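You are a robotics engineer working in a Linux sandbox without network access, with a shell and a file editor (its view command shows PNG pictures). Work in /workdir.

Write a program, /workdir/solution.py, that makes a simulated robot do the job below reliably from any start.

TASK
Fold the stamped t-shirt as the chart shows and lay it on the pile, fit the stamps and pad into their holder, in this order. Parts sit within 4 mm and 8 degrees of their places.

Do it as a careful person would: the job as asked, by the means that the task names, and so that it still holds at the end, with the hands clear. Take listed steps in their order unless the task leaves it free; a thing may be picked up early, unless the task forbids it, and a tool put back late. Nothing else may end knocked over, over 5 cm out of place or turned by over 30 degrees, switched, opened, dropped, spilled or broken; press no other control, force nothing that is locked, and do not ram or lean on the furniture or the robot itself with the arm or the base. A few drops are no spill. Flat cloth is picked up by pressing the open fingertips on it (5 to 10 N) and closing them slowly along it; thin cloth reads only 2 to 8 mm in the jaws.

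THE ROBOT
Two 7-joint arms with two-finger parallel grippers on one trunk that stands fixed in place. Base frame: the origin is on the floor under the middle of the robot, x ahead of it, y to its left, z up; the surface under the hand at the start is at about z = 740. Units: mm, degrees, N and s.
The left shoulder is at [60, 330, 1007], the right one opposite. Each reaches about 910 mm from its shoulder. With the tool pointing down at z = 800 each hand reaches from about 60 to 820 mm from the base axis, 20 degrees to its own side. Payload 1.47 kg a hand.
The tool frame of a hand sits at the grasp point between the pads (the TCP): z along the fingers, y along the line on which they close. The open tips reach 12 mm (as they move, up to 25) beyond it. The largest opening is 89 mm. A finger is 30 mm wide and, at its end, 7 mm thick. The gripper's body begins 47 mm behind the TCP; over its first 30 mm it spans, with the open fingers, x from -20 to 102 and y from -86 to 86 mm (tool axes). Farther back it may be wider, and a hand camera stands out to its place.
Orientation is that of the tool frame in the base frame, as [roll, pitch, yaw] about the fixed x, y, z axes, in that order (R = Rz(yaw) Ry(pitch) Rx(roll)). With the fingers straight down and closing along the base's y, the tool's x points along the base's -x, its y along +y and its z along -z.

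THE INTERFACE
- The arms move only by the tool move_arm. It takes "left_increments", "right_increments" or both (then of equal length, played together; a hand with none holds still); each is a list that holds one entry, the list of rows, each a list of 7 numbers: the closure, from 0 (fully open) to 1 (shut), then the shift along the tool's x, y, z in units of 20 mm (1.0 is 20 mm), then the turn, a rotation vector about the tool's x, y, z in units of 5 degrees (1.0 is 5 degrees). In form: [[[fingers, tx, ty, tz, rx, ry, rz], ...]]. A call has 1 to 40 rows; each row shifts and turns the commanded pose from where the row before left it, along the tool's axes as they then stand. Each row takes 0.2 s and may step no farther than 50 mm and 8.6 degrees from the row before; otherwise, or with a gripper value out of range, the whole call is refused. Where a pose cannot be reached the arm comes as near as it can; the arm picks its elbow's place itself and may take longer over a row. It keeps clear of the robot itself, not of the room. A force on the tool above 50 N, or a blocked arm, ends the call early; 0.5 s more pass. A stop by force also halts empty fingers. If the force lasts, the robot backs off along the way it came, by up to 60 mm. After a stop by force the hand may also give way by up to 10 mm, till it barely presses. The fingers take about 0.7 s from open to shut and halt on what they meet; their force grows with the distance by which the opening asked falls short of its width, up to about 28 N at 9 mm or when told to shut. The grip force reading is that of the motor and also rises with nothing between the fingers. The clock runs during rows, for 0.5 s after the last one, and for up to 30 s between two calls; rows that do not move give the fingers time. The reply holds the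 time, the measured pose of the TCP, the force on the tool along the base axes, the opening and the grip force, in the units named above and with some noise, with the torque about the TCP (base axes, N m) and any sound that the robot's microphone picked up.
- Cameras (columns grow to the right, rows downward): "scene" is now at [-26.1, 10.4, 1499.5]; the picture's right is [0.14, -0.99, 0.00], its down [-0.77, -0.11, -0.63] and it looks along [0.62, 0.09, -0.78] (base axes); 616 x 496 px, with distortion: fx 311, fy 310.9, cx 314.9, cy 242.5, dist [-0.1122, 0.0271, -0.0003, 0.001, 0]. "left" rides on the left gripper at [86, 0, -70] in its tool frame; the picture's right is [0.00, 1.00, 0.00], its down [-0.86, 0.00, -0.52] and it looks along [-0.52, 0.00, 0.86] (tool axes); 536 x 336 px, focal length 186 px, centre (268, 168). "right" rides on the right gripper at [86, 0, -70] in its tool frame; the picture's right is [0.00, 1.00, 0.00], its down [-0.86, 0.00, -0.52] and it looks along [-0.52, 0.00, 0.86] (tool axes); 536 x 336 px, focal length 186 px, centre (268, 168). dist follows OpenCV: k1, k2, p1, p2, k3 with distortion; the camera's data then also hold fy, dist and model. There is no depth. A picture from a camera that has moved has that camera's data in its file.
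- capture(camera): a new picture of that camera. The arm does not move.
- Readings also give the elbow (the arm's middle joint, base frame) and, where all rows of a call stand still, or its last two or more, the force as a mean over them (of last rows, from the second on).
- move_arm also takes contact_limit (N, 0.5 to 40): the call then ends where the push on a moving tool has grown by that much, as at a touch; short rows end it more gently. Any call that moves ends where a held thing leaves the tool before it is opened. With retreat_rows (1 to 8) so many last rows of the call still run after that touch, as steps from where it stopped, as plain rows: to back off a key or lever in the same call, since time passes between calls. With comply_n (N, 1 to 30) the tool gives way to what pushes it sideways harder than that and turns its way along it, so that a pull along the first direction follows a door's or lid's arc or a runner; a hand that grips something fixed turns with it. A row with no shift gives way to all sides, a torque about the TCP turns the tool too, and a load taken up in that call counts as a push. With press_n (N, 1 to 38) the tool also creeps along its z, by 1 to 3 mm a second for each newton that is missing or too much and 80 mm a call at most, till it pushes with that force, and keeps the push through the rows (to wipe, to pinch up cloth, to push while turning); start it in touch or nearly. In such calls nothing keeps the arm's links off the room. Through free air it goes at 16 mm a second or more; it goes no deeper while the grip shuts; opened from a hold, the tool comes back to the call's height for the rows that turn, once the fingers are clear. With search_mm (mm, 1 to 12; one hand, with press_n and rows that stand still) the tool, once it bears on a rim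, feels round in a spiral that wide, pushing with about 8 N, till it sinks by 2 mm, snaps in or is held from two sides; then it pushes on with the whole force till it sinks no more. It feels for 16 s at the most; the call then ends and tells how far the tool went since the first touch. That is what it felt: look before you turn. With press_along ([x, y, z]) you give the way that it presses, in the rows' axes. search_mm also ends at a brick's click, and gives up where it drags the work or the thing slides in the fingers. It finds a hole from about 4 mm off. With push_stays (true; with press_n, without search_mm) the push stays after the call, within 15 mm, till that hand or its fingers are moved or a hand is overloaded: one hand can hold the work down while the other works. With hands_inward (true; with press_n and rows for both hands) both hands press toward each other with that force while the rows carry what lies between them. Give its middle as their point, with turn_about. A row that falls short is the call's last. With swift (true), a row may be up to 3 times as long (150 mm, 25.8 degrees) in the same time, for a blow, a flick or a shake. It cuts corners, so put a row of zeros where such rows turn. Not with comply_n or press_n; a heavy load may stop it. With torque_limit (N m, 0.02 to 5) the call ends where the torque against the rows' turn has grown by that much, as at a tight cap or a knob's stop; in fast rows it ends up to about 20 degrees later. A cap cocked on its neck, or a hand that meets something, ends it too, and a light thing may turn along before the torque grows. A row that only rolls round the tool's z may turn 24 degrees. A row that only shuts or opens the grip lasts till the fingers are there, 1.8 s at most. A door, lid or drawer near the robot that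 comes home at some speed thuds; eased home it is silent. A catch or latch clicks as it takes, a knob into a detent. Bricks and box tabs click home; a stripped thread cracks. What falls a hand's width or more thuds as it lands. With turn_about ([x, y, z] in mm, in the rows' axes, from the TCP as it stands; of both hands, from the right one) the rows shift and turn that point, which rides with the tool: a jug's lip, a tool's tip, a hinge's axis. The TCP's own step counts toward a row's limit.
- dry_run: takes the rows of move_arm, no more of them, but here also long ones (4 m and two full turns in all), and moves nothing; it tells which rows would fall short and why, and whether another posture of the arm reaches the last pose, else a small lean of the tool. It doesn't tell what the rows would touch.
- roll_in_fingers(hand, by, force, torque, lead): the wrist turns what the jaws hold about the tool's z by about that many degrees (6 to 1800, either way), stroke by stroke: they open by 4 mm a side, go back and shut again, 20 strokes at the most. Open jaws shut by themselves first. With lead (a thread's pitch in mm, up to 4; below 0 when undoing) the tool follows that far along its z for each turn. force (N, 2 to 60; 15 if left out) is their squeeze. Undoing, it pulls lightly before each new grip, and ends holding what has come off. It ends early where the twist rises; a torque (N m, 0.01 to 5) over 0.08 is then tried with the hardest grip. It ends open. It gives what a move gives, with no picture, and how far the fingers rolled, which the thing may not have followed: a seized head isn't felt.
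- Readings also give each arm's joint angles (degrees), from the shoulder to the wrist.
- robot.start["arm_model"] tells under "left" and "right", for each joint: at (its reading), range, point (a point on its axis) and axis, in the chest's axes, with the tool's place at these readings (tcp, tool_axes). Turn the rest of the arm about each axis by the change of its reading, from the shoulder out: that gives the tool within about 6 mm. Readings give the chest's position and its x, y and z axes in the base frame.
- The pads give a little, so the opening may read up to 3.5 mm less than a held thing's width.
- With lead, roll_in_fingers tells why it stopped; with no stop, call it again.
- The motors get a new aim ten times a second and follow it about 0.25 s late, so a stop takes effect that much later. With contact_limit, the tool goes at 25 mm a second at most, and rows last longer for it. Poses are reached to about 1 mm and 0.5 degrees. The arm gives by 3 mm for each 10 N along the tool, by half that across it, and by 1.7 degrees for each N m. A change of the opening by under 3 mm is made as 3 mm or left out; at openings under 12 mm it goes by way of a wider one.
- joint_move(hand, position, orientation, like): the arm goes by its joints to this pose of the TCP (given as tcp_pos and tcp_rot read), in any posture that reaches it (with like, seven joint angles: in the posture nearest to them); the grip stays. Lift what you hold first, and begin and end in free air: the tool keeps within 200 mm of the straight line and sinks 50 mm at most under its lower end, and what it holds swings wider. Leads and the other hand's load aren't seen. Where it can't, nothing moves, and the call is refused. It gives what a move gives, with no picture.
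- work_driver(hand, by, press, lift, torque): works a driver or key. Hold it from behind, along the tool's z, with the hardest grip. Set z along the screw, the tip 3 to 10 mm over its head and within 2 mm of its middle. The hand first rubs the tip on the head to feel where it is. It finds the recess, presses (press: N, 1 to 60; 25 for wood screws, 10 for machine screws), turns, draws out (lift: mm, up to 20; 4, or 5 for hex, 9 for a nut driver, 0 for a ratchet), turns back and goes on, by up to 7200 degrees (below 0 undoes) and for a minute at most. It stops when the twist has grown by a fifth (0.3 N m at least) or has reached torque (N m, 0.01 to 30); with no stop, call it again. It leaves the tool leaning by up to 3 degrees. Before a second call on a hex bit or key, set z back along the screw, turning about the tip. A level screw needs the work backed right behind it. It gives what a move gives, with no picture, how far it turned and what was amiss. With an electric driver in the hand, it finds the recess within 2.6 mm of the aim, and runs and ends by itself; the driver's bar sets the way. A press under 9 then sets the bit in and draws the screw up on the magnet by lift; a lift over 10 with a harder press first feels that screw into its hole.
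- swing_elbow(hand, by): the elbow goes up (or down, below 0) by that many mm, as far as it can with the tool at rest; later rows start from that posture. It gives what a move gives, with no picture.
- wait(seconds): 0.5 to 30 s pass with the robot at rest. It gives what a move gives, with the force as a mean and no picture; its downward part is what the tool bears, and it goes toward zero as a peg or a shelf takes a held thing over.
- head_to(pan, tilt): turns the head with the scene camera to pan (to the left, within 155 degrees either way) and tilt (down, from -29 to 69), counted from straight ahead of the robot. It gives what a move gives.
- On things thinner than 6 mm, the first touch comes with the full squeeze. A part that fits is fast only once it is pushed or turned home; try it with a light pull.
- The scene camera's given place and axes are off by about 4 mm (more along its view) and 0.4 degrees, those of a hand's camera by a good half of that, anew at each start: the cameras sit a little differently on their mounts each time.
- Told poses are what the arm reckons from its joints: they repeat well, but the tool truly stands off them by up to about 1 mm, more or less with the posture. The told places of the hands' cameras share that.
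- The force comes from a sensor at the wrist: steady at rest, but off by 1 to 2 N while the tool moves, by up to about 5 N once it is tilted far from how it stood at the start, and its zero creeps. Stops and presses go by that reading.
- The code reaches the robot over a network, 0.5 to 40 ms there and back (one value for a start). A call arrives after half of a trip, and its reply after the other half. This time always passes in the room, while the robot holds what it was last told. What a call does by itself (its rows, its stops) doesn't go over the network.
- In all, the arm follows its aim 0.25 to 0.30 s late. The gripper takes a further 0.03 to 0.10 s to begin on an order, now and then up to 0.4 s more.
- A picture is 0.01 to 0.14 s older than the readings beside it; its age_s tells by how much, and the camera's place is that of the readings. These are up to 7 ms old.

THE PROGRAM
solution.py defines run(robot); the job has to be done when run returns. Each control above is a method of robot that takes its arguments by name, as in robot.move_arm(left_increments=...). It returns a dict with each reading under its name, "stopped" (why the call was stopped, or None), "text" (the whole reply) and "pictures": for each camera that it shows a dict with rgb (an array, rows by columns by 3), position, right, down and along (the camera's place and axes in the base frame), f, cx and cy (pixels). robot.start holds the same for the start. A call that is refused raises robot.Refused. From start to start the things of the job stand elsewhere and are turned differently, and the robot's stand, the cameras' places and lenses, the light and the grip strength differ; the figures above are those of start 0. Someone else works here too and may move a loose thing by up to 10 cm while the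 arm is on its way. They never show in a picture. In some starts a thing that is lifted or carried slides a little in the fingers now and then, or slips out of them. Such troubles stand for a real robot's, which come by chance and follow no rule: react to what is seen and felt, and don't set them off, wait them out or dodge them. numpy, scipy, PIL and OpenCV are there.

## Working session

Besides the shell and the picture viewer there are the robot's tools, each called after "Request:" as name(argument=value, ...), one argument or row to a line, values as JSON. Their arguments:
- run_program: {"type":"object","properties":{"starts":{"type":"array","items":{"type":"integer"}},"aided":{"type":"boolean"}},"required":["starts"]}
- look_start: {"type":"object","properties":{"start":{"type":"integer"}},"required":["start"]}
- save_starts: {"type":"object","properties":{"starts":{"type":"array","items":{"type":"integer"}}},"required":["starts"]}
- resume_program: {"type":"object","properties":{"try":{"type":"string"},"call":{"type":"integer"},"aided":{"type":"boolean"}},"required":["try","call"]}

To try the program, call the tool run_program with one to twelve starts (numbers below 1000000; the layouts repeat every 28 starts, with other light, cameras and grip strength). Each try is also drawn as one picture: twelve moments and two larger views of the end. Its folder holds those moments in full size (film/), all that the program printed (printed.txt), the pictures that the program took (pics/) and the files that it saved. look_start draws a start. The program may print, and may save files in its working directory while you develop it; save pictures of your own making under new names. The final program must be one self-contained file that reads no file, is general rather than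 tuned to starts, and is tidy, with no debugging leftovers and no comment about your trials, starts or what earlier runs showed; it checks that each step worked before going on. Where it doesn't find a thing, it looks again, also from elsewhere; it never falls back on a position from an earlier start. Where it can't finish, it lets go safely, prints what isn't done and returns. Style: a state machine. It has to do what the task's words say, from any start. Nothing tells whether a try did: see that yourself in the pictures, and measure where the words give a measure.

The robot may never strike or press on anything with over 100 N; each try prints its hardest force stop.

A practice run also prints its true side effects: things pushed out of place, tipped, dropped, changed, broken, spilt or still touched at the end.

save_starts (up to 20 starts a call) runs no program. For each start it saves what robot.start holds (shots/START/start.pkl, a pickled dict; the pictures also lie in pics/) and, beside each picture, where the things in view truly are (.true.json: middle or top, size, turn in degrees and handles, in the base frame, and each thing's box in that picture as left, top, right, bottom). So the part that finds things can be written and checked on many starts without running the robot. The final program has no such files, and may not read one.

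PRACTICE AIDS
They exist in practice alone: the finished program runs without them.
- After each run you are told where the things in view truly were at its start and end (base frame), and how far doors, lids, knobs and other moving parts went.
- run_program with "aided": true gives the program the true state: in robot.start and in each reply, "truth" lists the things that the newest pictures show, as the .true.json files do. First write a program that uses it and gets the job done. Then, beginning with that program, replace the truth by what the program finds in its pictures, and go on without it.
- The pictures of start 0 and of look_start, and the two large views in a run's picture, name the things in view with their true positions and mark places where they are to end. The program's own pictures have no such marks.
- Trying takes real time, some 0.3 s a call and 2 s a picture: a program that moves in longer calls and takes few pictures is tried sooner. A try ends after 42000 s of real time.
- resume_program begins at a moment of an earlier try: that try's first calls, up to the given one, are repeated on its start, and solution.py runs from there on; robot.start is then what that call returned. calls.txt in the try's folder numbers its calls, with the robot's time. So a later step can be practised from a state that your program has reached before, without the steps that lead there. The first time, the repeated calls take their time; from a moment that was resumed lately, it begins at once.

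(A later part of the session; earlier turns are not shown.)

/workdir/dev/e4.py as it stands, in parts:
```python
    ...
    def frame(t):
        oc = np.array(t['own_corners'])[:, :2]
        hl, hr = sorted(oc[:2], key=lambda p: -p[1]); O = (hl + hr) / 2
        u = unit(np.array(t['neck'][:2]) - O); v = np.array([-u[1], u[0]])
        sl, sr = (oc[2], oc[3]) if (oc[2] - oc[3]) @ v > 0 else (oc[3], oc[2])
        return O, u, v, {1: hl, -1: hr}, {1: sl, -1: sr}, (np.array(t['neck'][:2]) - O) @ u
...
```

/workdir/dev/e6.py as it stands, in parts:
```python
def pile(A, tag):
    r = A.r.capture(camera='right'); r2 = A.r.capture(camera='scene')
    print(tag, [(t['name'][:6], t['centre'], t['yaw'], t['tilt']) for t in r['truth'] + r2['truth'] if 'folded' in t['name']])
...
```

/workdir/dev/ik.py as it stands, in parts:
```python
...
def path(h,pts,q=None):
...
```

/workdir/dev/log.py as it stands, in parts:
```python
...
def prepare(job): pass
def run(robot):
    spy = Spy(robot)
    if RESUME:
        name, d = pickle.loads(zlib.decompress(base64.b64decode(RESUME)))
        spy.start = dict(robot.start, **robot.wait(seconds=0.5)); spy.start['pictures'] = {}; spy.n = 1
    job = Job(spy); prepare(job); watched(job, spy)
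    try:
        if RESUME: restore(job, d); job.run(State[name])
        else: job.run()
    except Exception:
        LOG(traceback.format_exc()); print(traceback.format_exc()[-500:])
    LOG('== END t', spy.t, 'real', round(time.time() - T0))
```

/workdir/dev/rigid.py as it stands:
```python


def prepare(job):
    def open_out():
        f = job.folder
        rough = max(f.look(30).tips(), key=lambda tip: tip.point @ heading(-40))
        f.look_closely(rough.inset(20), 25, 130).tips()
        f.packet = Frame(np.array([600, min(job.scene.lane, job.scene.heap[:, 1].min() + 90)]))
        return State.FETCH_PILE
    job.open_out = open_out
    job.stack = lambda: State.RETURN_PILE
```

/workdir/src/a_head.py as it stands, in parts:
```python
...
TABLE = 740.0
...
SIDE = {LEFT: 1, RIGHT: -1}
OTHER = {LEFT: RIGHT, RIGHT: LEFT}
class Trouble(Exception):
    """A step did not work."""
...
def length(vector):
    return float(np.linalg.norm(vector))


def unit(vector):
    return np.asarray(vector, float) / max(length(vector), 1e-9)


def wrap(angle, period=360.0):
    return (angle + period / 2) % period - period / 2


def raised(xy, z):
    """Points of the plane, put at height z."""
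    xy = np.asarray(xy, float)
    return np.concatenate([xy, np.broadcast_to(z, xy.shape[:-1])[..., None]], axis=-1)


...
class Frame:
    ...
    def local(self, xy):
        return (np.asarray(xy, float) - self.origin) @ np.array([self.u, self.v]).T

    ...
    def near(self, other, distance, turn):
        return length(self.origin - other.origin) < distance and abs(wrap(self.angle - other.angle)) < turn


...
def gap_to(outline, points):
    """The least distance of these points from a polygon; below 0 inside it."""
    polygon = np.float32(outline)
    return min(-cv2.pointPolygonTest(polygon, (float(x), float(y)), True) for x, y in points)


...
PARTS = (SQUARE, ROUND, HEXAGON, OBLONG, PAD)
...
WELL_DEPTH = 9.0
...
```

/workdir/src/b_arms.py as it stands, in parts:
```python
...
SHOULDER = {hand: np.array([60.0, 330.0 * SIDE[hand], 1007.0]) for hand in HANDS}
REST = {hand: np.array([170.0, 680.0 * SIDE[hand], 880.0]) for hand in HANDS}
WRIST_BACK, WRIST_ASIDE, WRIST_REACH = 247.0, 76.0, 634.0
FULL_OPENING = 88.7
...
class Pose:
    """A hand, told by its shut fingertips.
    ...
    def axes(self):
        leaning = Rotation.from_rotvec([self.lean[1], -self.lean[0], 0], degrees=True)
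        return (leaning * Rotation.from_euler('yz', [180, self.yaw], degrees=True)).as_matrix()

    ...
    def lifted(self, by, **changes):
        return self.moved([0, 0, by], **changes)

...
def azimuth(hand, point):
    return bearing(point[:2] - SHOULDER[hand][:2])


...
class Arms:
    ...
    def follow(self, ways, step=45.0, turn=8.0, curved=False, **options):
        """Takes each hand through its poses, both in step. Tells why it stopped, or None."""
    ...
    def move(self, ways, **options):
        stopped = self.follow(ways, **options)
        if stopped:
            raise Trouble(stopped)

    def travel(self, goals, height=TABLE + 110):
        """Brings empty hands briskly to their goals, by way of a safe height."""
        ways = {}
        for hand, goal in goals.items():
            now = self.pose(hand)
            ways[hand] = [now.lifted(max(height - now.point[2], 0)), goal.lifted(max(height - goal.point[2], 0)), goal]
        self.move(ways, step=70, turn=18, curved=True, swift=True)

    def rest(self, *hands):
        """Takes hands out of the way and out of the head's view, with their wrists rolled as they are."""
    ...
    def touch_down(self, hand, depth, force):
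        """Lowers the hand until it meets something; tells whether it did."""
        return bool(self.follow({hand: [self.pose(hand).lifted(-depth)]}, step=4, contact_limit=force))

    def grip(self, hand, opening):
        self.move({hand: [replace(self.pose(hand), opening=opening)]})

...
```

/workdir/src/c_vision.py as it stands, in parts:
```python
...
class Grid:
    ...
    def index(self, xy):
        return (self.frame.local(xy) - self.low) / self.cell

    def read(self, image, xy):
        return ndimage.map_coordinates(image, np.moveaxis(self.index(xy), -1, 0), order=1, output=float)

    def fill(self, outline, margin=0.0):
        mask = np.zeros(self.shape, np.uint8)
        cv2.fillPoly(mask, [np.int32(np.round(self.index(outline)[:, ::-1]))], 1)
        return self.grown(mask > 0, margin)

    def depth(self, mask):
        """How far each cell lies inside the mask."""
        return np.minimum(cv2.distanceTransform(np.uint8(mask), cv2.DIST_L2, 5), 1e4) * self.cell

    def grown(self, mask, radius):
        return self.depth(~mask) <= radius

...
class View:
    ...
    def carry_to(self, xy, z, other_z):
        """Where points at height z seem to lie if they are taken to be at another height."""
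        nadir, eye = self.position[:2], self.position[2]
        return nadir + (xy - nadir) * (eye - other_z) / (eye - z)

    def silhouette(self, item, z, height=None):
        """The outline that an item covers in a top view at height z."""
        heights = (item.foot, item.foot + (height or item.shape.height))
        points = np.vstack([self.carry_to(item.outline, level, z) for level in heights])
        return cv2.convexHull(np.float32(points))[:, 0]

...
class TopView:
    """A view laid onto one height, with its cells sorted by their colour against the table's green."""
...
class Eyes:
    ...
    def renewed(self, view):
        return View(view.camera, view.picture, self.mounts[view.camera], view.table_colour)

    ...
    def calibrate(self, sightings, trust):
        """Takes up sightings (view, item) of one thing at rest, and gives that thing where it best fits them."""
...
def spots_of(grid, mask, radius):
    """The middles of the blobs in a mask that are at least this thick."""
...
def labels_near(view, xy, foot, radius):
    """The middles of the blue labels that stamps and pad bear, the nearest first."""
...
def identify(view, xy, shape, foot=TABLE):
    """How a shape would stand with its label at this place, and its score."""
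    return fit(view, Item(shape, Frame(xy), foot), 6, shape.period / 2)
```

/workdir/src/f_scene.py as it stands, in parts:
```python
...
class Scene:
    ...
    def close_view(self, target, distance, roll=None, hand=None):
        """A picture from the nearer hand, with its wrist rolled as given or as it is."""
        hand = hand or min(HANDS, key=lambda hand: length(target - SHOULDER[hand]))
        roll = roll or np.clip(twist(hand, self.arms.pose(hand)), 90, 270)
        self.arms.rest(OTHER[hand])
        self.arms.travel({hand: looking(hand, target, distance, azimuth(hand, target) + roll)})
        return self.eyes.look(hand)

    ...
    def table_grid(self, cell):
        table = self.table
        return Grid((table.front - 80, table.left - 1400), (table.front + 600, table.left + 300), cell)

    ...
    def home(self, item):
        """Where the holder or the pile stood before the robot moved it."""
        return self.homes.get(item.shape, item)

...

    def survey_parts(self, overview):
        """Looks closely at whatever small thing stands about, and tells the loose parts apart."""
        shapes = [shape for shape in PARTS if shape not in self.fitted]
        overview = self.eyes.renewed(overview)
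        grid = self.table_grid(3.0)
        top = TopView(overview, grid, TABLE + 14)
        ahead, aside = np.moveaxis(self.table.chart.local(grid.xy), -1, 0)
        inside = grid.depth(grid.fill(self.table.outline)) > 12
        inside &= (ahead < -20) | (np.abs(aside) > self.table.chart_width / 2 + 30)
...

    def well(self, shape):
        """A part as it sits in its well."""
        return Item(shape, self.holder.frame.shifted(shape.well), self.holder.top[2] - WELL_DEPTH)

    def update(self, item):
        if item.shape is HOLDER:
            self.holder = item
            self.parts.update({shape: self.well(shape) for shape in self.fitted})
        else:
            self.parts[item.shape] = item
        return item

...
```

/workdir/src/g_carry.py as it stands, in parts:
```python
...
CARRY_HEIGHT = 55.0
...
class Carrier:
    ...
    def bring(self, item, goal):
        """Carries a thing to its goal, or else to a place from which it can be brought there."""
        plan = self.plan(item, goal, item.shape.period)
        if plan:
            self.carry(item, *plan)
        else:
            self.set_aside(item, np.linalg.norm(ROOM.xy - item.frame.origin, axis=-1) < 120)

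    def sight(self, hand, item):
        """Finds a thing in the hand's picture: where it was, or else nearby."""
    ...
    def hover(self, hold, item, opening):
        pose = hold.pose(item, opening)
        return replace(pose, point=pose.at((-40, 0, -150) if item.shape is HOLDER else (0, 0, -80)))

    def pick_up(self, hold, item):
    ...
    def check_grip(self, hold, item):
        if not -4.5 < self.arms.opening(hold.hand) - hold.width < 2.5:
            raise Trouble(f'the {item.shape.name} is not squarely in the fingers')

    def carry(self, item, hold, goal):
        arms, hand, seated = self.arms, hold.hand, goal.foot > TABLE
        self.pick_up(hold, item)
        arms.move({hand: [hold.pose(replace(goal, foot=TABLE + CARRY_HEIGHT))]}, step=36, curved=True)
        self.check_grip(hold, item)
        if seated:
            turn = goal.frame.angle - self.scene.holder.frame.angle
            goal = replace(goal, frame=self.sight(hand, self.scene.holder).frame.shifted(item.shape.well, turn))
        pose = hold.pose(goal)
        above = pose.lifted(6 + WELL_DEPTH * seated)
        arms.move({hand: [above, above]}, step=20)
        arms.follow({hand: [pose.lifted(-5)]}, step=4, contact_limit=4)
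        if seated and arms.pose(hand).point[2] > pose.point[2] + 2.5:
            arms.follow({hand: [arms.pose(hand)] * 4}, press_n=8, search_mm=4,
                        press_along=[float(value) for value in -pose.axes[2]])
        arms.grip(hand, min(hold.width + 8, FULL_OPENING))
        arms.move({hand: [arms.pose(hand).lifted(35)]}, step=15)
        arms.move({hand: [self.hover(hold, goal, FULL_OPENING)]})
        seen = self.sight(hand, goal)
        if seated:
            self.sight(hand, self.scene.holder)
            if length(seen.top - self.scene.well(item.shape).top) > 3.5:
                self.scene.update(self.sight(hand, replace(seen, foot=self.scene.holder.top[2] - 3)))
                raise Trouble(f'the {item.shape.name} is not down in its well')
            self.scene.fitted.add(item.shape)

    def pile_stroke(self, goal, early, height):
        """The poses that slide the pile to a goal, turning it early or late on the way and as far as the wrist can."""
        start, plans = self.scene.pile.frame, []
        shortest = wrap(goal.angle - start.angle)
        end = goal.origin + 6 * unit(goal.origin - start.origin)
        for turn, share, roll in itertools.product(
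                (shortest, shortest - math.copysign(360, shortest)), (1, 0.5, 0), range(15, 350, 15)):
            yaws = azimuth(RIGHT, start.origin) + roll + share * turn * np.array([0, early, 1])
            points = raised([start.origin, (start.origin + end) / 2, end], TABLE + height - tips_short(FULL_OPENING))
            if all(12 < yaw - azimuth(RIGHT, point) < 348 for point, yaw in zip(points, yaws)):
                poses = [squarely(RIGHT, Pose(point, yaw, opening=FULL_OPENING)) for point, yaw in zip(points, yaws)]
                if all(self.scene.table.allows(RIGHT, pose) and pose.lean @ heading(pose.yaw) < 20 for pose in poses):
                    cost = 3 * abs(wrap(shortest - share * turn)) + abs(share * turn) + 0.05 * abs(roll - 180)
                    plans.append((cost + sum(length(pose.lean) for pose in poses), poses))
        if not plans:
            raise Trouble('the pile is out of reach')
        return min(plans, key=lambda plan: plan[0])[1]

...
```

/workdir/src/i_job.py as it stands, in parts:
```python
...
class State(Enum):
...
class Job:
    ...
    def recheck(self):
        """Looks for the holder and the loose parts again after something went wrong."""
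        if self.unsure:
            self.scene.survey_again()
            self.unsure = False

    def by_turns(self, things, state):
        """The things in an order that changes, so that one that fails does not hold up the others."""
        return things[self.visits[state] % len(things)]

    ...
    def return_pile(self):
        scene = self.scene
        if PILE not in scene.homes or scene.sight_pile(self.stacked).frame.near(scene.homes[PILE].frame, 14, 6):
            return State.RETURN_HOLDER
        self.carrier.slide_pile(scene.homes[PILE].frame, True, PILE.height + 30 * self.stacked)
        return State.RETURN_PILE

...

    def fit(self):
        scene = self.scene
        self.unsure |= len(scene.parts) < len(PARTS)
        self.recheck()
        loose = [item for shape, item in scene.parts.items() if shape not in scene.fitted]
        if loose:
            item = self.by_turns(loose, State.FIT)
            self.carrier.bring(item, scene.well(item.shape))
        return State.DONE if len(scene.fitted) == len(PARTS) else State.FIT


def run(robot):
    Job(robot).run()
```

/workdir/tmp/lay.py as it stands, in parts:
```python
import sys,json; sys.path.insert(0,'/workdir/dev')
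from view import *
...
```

View /workdir/runs/012_start46/film.png

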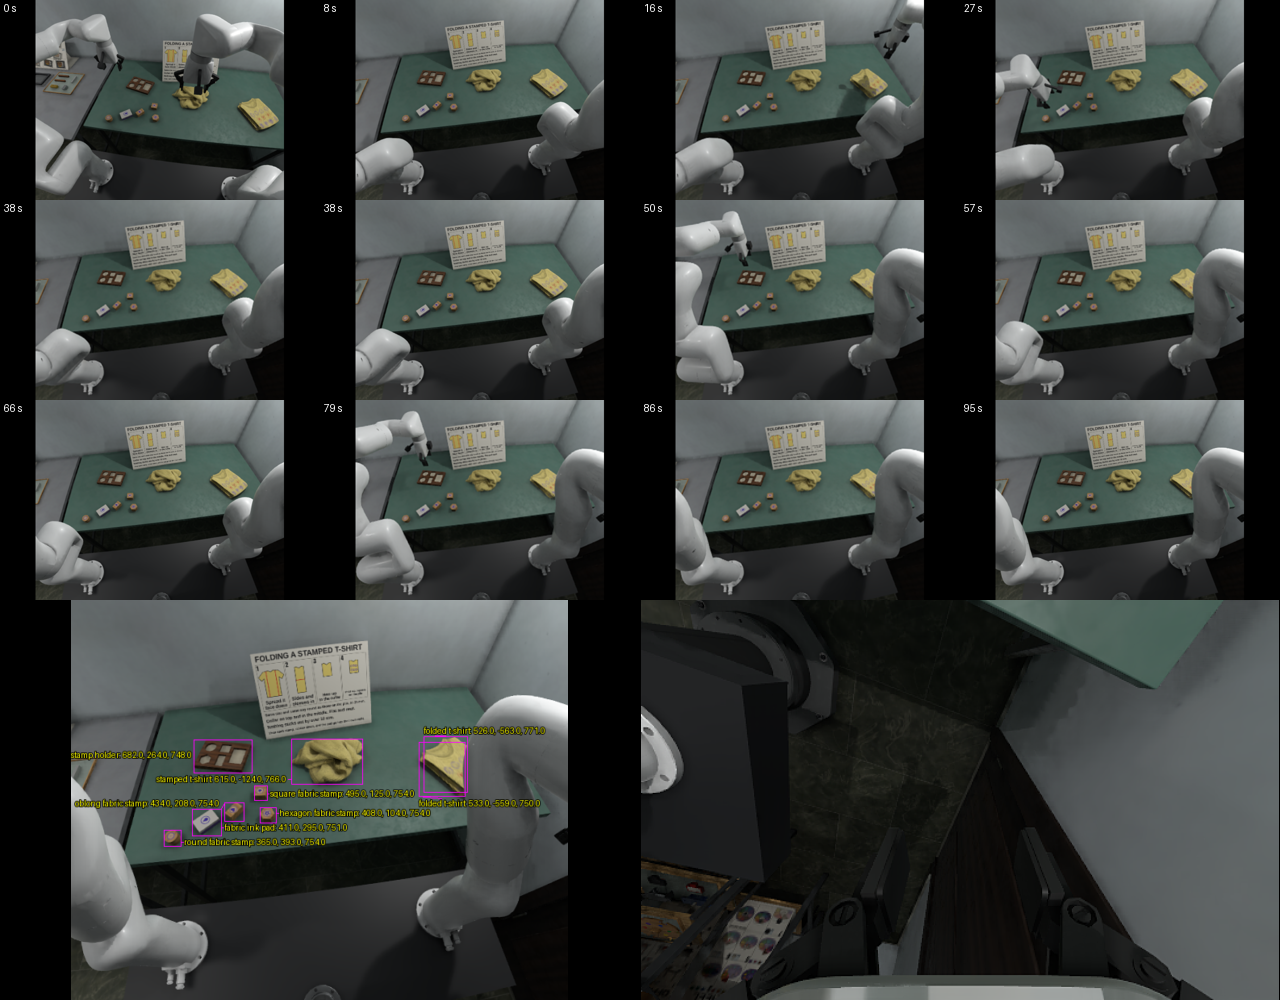

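```bash
cd /workdir
cat > dev/ed.py <<'EOF'
def sub(p, old, new):
    p='/workdir/src/'+p; s=open(p).read(); assert s.count(old)==1,(p,old,s.count(old)); open(p,'w').write(s.replace(old,new))
def cut(p, a, b):
    s=open('/workdir/src/'+p).read(); i=s.index(a); return s[i:s.index(b,i+1)] if b else s[i:]
def swap(p, a, b, new): sub(p, cut(p,a,b), new)
EOF
python3 - <<'EOF'
import sys; sys.path.insert(0,'/workdir/dev')
from ed import *
sub('b_arms.py','[170.0, 680.0 * SIDE[hand], 880.0]','[180.0, 590.0 * SIDE[hand], 880.0]')
swap('f_scene.py','    def survey_parts(','    def well(','''    def small_things(self, overview):
        """Where something small stands on the table, on the holder's side of the pile."""
        grid = self.table_grid(3.0)
        top = TopView(overview, grid, TABLE + 14)
        ahead, aside = np.moveaxis(self.table.chart.local(grid.xy), -1, 0)
        inside = (grid.depth(grid.fill(self.table.outline)) > 12) & (grid.xy[..., 1] > self.home(self.pile).top[1] + 150)
        inside &= (ahead < -20) | (np.abs(aside) > self.table.chart_width / 2 + 30)
        things = inside & top.seen & ~top.green & ~grid.grown(top.cloth & ~top.wood, 6)
        things &= ~grid.fill(overview.silhouette(self.holder, top.z), 10)
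        return sorted(spots_of(grid, things, 8), key=lambda spot: length(spot - self.holder.frame.origin))

    def fits_at(self, view, label, shapes):
        """How each of these shapes would stand under a label, on the table or on the holder."""
        on_holder = view.carry_to(label, TABLE + 26, self.holder.top[2] + 22)
        if gap_to(self.holder.outline, [on_holder]) < 0:
            return [identify(view, on_holder, shape, self.holder.top[2] - 4) for shape in shapes]
        return [identify(view, label, shape) for shape in shapes]

    def survey_parts(self, overview):
        """Looks closely at whatever small thing stands about, and tells the loose parts apart."""
        shapes = [shape for shape in PARTS if shape not in self.fitted]
        overview = self.eyes.renewed(overview)
        spots = [item.frame.origin for item in self.parts.values() if item.shape in shapes]
        spots += self.small_things(overview) + [self.well(shape).frame.origin for shape in shapes]
        found, known = [], [self.well(shape).frame.origin for shape in self.fitted]
        for spot in spots:
            if len(found) >= len(shapes) or any(length(spot - xy) < 30 for xy in known):
                continue
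            view = self.close_view(raised(spot, TABLE + 26), 195)
            for label in labels_near(view, spot, TABLE, 70):
                if all(length(label - xy) > 25 for xy in known):
                    fits = self.fits_at(view, label, shapes)
                    best, score = max(fits, key=lambda result: result[1])
                    if score > 0.36:
                        found.append((view, fits))
                        known.append(best.frame.origin)
        scores = np.array([[score for _, score in fits] for _, fits in found]).reshape(len(found), len(shapes))
        self.parts = {shape: self.well(shape) for shape in self.fitted}
        for row, column in zip(*optimize.linear_sum_assignment(scores, maximize=True)):
            view, fits = found[row]
            self.parts[shapes[column]] = item = fits[column][0]
            from_head, score = fit(overview, item, 8, 0)
            if score > 0.3 and len(self.eyes.sightings) < 7:
                self.eyes.calibrate([(overview, from_head), (view, item)], 0.6)

    def survey_wells(self, hand=None):
        """Finds the holder anew and checks that the fitted parts are still in their wells."""
        view = self.close_view(self.holder.top, 245, hand=hand)
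        holder, score = fit(view, self.holder, 14, 5)
        if score < 0.27:
            raise Trouble('the holder is not where it was')
        self.update(holder)
        labels = labels_near(view, holder.frame.origin, holder.top[2] - WELL_DEPTH, 110)
        for shape in list(self.fitted):
            well = self.well(shape)
            seen, _ = fit(view, well, 6, 0)
            if not seen.frame.near(well.frame, 3.5, 8) or all(length(label - well.top[:2]) > 10 for label in labels):
                self.fitted.remove(shape)
                raise Trouble(f'the {shape.name} is not in its well')

''')
swap('g_carry.py','    def carry(','    def pile_stroke(','''    def carry(self, item, hold, goal):
        arms, hand, seated = self.arms, hold.hand, goal.foot > TABLE
        self.pick_up(hold, item)
        pose = hold.pose(goal)
        above = pose.lifted(6 + WELL_DEPTH * seated)
        arms.move({hand: [hold.pose(replace(goal, foot=TABLE + CARRY_HEIGHT))]}, step=36, curved=True)
        self.scene.update(goal)
        self.check_grip(hold, item)
        arms.follow({hand: [above, above]}, step=5, contact_limit=5)
        arms.follow({hand: [pose.lifted(-5)]}, step=4, contact_limit=4)
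        if seated and arms.pose(hand).point[2] > pose.point[2] + 2.5:
            arms.follow({hand: [arms.pose(hand)] * 4}, press_n=8, search_mm=4,
                        press_along=[float(value) for value in -pose.axes[2]])
        down = abs(arms.pose(hand).point[2] - pose.point[2]) < 2.5
        arms.grip(hand, min(hold.width + 8, FULL_OPENING))
        arms.move({hand: [arms.pose(hand).lifted(35)]}, step=15)
        if not seated:
            arms.move({hand: [self.hover(hold, goal, FULL_OPENING)]})
            self.sight(hand, goal)
        elif down:
            self.scene.fitted.add(item.shape)
        else:
            raise Trouble(f'the {item.shape.name} did not go down into its well')

    def feel_seat(self, item):
        """Touches a part that lies on the holder, to learn how high it stands. Tells whether it is in its well."""
        arms, well = self.arms, self.scene.well(item.shape)
        hand = min(HANDS, key=lambda hand: length(item.top - SHOULDER[hand]))
        arms.rest(OTHER[hand])
        arms.travel({hand: Pose(item.top + [0, 0, 18], azimuth(hand, item.top) + 180, opening=0)})
        touched = arms.touch_down(hand, 32, 3)
        foot = arms.pose(hand).point[2] - item.shape.height
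        arms.move({hand: [arms.pose(hand).lifted(30), arms.pose(hand).lifted(40, opening=FULL_OPENING)]}, step=15)
        if not touched:
            raise Trouble(f'the {item.shape.name} is not where it was')
        self.scene.update(replace(item, foot=foot))
        return foot < well.foot + 2.5 and length(item.frame.origin - well.frame.origin) < 6

''')
sub('g_carry.py','''        shortest = wrap(goal.angle - start.angle)
        end = goal.origin + 6 * unit(goal.origin - start.origin)
''','''        shortest, end = wrap(goal.angle - start.angle), goal.origin
''')
sub('g_carry.py','roll + share * turn * np.array([0, early, 1])','roll + share * (turn + np.clip(turn, -6, 6)) * np.array([0, early, 1])')
swap('i_job.py','    def fit(','def run(robot)','''    def fit(self):
        scene = self.scene
        self.unsure |= len(scene.parts) < len(PARTS)
        self.recheck()
        scene.survey_wells()
        loose = [item for shape, item in scene.parts.items() if shape not in scene.fitted]
        if not loose:
            return State.DONE if len(scene.fitted) == len(PARTS) else State.FIT
        item = self.by_turns(loose, State.FIT)
        if item.foot > TABLE and self.carrier.feel_seat(item):
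            scene.fitted.add(item.shape)
        else:
            self.carrier.bring(scene.parts[item.shape], scene.well(item.shape))
        return State.FIT


''')
sub('i_job.py','frame, 14, 6)','frame, 18, 9)')
sub('f_scene.py','def survey_wells(self, hand=None):','def survey_wells(self):')
sub('f_scene.py','245, hand=hand)','245)')
sub('g_carry.py','arms.follow({hand: [above, above]}, step=5, contact_limit=5)','arms.move({hand: [above, above]}, step=20)')
EOF
./build.sh "dev/log.py dev/rigid.py"; sed -n '/== CLEAR call 22/,/== CLEAR call 35/p;/== FETCH_PILE call 105/,/== STACK/p;/== FIT call 153/,/== FIT call 168/p' runs/012_start28/log.txt | sed 's/PIC \([a-z]*\).*/PIC \1/' | cut -c1-200
```

```text
1723 solution.py
== CLEAR call 22 t 32
  .. plan ('square(379.1,181.9,-11.3)', 'square(388.0,376.0,-11.3)', 'left', 180.0, 0)
23 travel<pick_up<carry<set_aside 5 t35 R91 l[379, 182, 856] j7:-84 o54.9 F[0, 0, 0] 
24 sight<pick_up<carry<set_aside PIC left
  .. sight square(379.1,182.4,-11.3)
25 pick_up<carry<set_aside<clear 3 t36 R94 l[380, 182, 796] j7:-79 o54.9 F[0, 0, 0] 
26 pick_up<carry<set_aside<clear 1 t38 R98 l[380, 183, 775] j7:-75 o54.9 F[0, 0, 0] 
27 grip<pick_up<carry<set_aside 1 t38 R102 l[380, 183, 775] j7:-75 o36.9 F[0, 0, 0] 
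28 pick_up<carry<set_aside<clear 3 t40 R106 l[379, 182, 831] j7:-84 o36.9 F[0, 0, -1] 
29 carry<set_aside<clear 6 t41 R111 l[387, 377, 829] j7:-113 o36.9 F[0, 0, 0] 
30 carry<set_aside<clear 4 t43 R116 l[388, 375, 781] j7:-110 o36.9 F[0, 0, 0] 
31 carry<set_aside<clear 3 t44 R120 l[389, 376, 775] j7:-110 o36.9 F[0, 0, 0] STOP stopped in row 3 (left hand): the force on the tool changed by as much as was asked; the c
32 grip<carry<set_aside<clear 1 t45 R122 l[389, 376, 775] j7:-110 o45.0 F[0, 0, 0] 
33 carry<set_aside<clear 3 t46 R125 l[388, 376, 810] j7:-112 o45.0 F[0, 0, 0] 
34 carry<set_aside<clear 1 t47 R127 l[388, 376, 855] j7:-113 o88.7 F[0, 0, 0] 
35 sight<carry<set_aside<clear PIC left
  .. sight square(388.7,376.3,-11.3)
== CLEAR call 35 t 47
== FETCH_PILE call 105 t 139
106 travel<close_view<sight_pile<fetch_pile 7 t142 R389 r[530, -397, 1038] j7:-90 o88.7 F[0, 0, 0] 
107 close_view<sight_pile<fetch_pile PIC right
  .. sight_pile pile(529.8,-400.4,-21.0)
108 travel<slide_pile<fetch_pile 8 t145 R397 r[530, -401, 807] j7:0 o88.7 F[0, 0, 0] 
109 touch_down<slide_pile<fetch_pile 7 t147 R403 r[530, -401, 793] j7:0 o88.7 F[0, 0, 0] STOP stopped in row 6 (right hand): the force on the tool changed by as much as was asked; the 
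110 slide_pile<fetch_pile 34 t154 R446 r[483, -395, 788] j7:153 o89.6 F[1, -1, 8] 
111 slide_pile<fetch_pile 4 t156 R453 r[480, -395, 852] j7:158 o88.7 F[0, 0, -1] 
== FETCH_PILE call 111 t 156
112 travel<close_view<sight_pile<fetch_pile 6 t158 R457 r[482, -398, 1039] j7:94 o88.7 F[0, 0, 0] 
113 close_view<sight_pile<fetch_pile PIC right
  .. sight_pile pile(479.1,-399.0,-178.6)
== STACK call 113 t 158
== FIT call 153 t 221
  .. plan ('square(388.7,376.3,-11.3)', 'square(742.8,280.9,-21.5)', 'left', 0.0, 0)
154 travel<pick_up<carry<bring 8 t224 R691 l[390, 377, 856] j7:72 o54.9 F[0, 0, 0] 
155 sight<pick_up<carry<bring PIC left
  .. sight square(387.3,373.7,-11.3)
156 pick_up<carry<bring<fit 3 t226 R694 l[388, 374, 797] j7:72 o54.9 F[0, 0, 0] 
157 pick_up<carry<bring<fit 1 t227 R697 l[387, 373, 775] j7:71 o54.9 F[0, 0, 0] 
158 grip<pick_up<carry<bring 1 t228 R700 l[386, 373, 775] j7:71 o37.2 F[0, 0, 0] 
159 pick_up<carry<bring<fit 3 t229 R704 l[388, 374, 830] j7:72 o37.2 F[0, 0, 0] 
160 carry<bring<fit 11 t232 R712 l[743, 281, 830] j7:73 o37.2 F[0, 0, 0] 
161 sight<carry<bring<fit PIC left
  .. sight holder(731.0,250.2,-21.6)
162 carry<bring<fit 3 t233 R717 l[742, 279, 798] j7:72 o37.2 F[0, 0, 0] 
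163 carry<bring<fit 5 t235 R723 l[743, 279, 784] j7:72 o37.2 F[0, 0, 0] STOP stopped in row 5 (left hand): the force on the tool changed by as much as was asked; the c
164 grip<carry<bring<fit 1 t236 R725 l[743, 279, 784] j7:72 o45.0 F[0, 0, 0] 
165 carry<bring<fit 3 t237 R728 l[743, 279, 819] j7:72 o45.0 F[0, 0, -1] 
166 carry<bring<fit 1 t239 R731 l[742, 279, 862] j7:73 o88.7 F[0, 0, 0] 
167 sight<carry<bring<fit PIC left
  .. sight square(742.4,279.9,-22.0)
168 sight<carry<bring<fit PIC left
  .. sight holder(731.3,250.4,-21.6)
== FIT call 168 t 239
```

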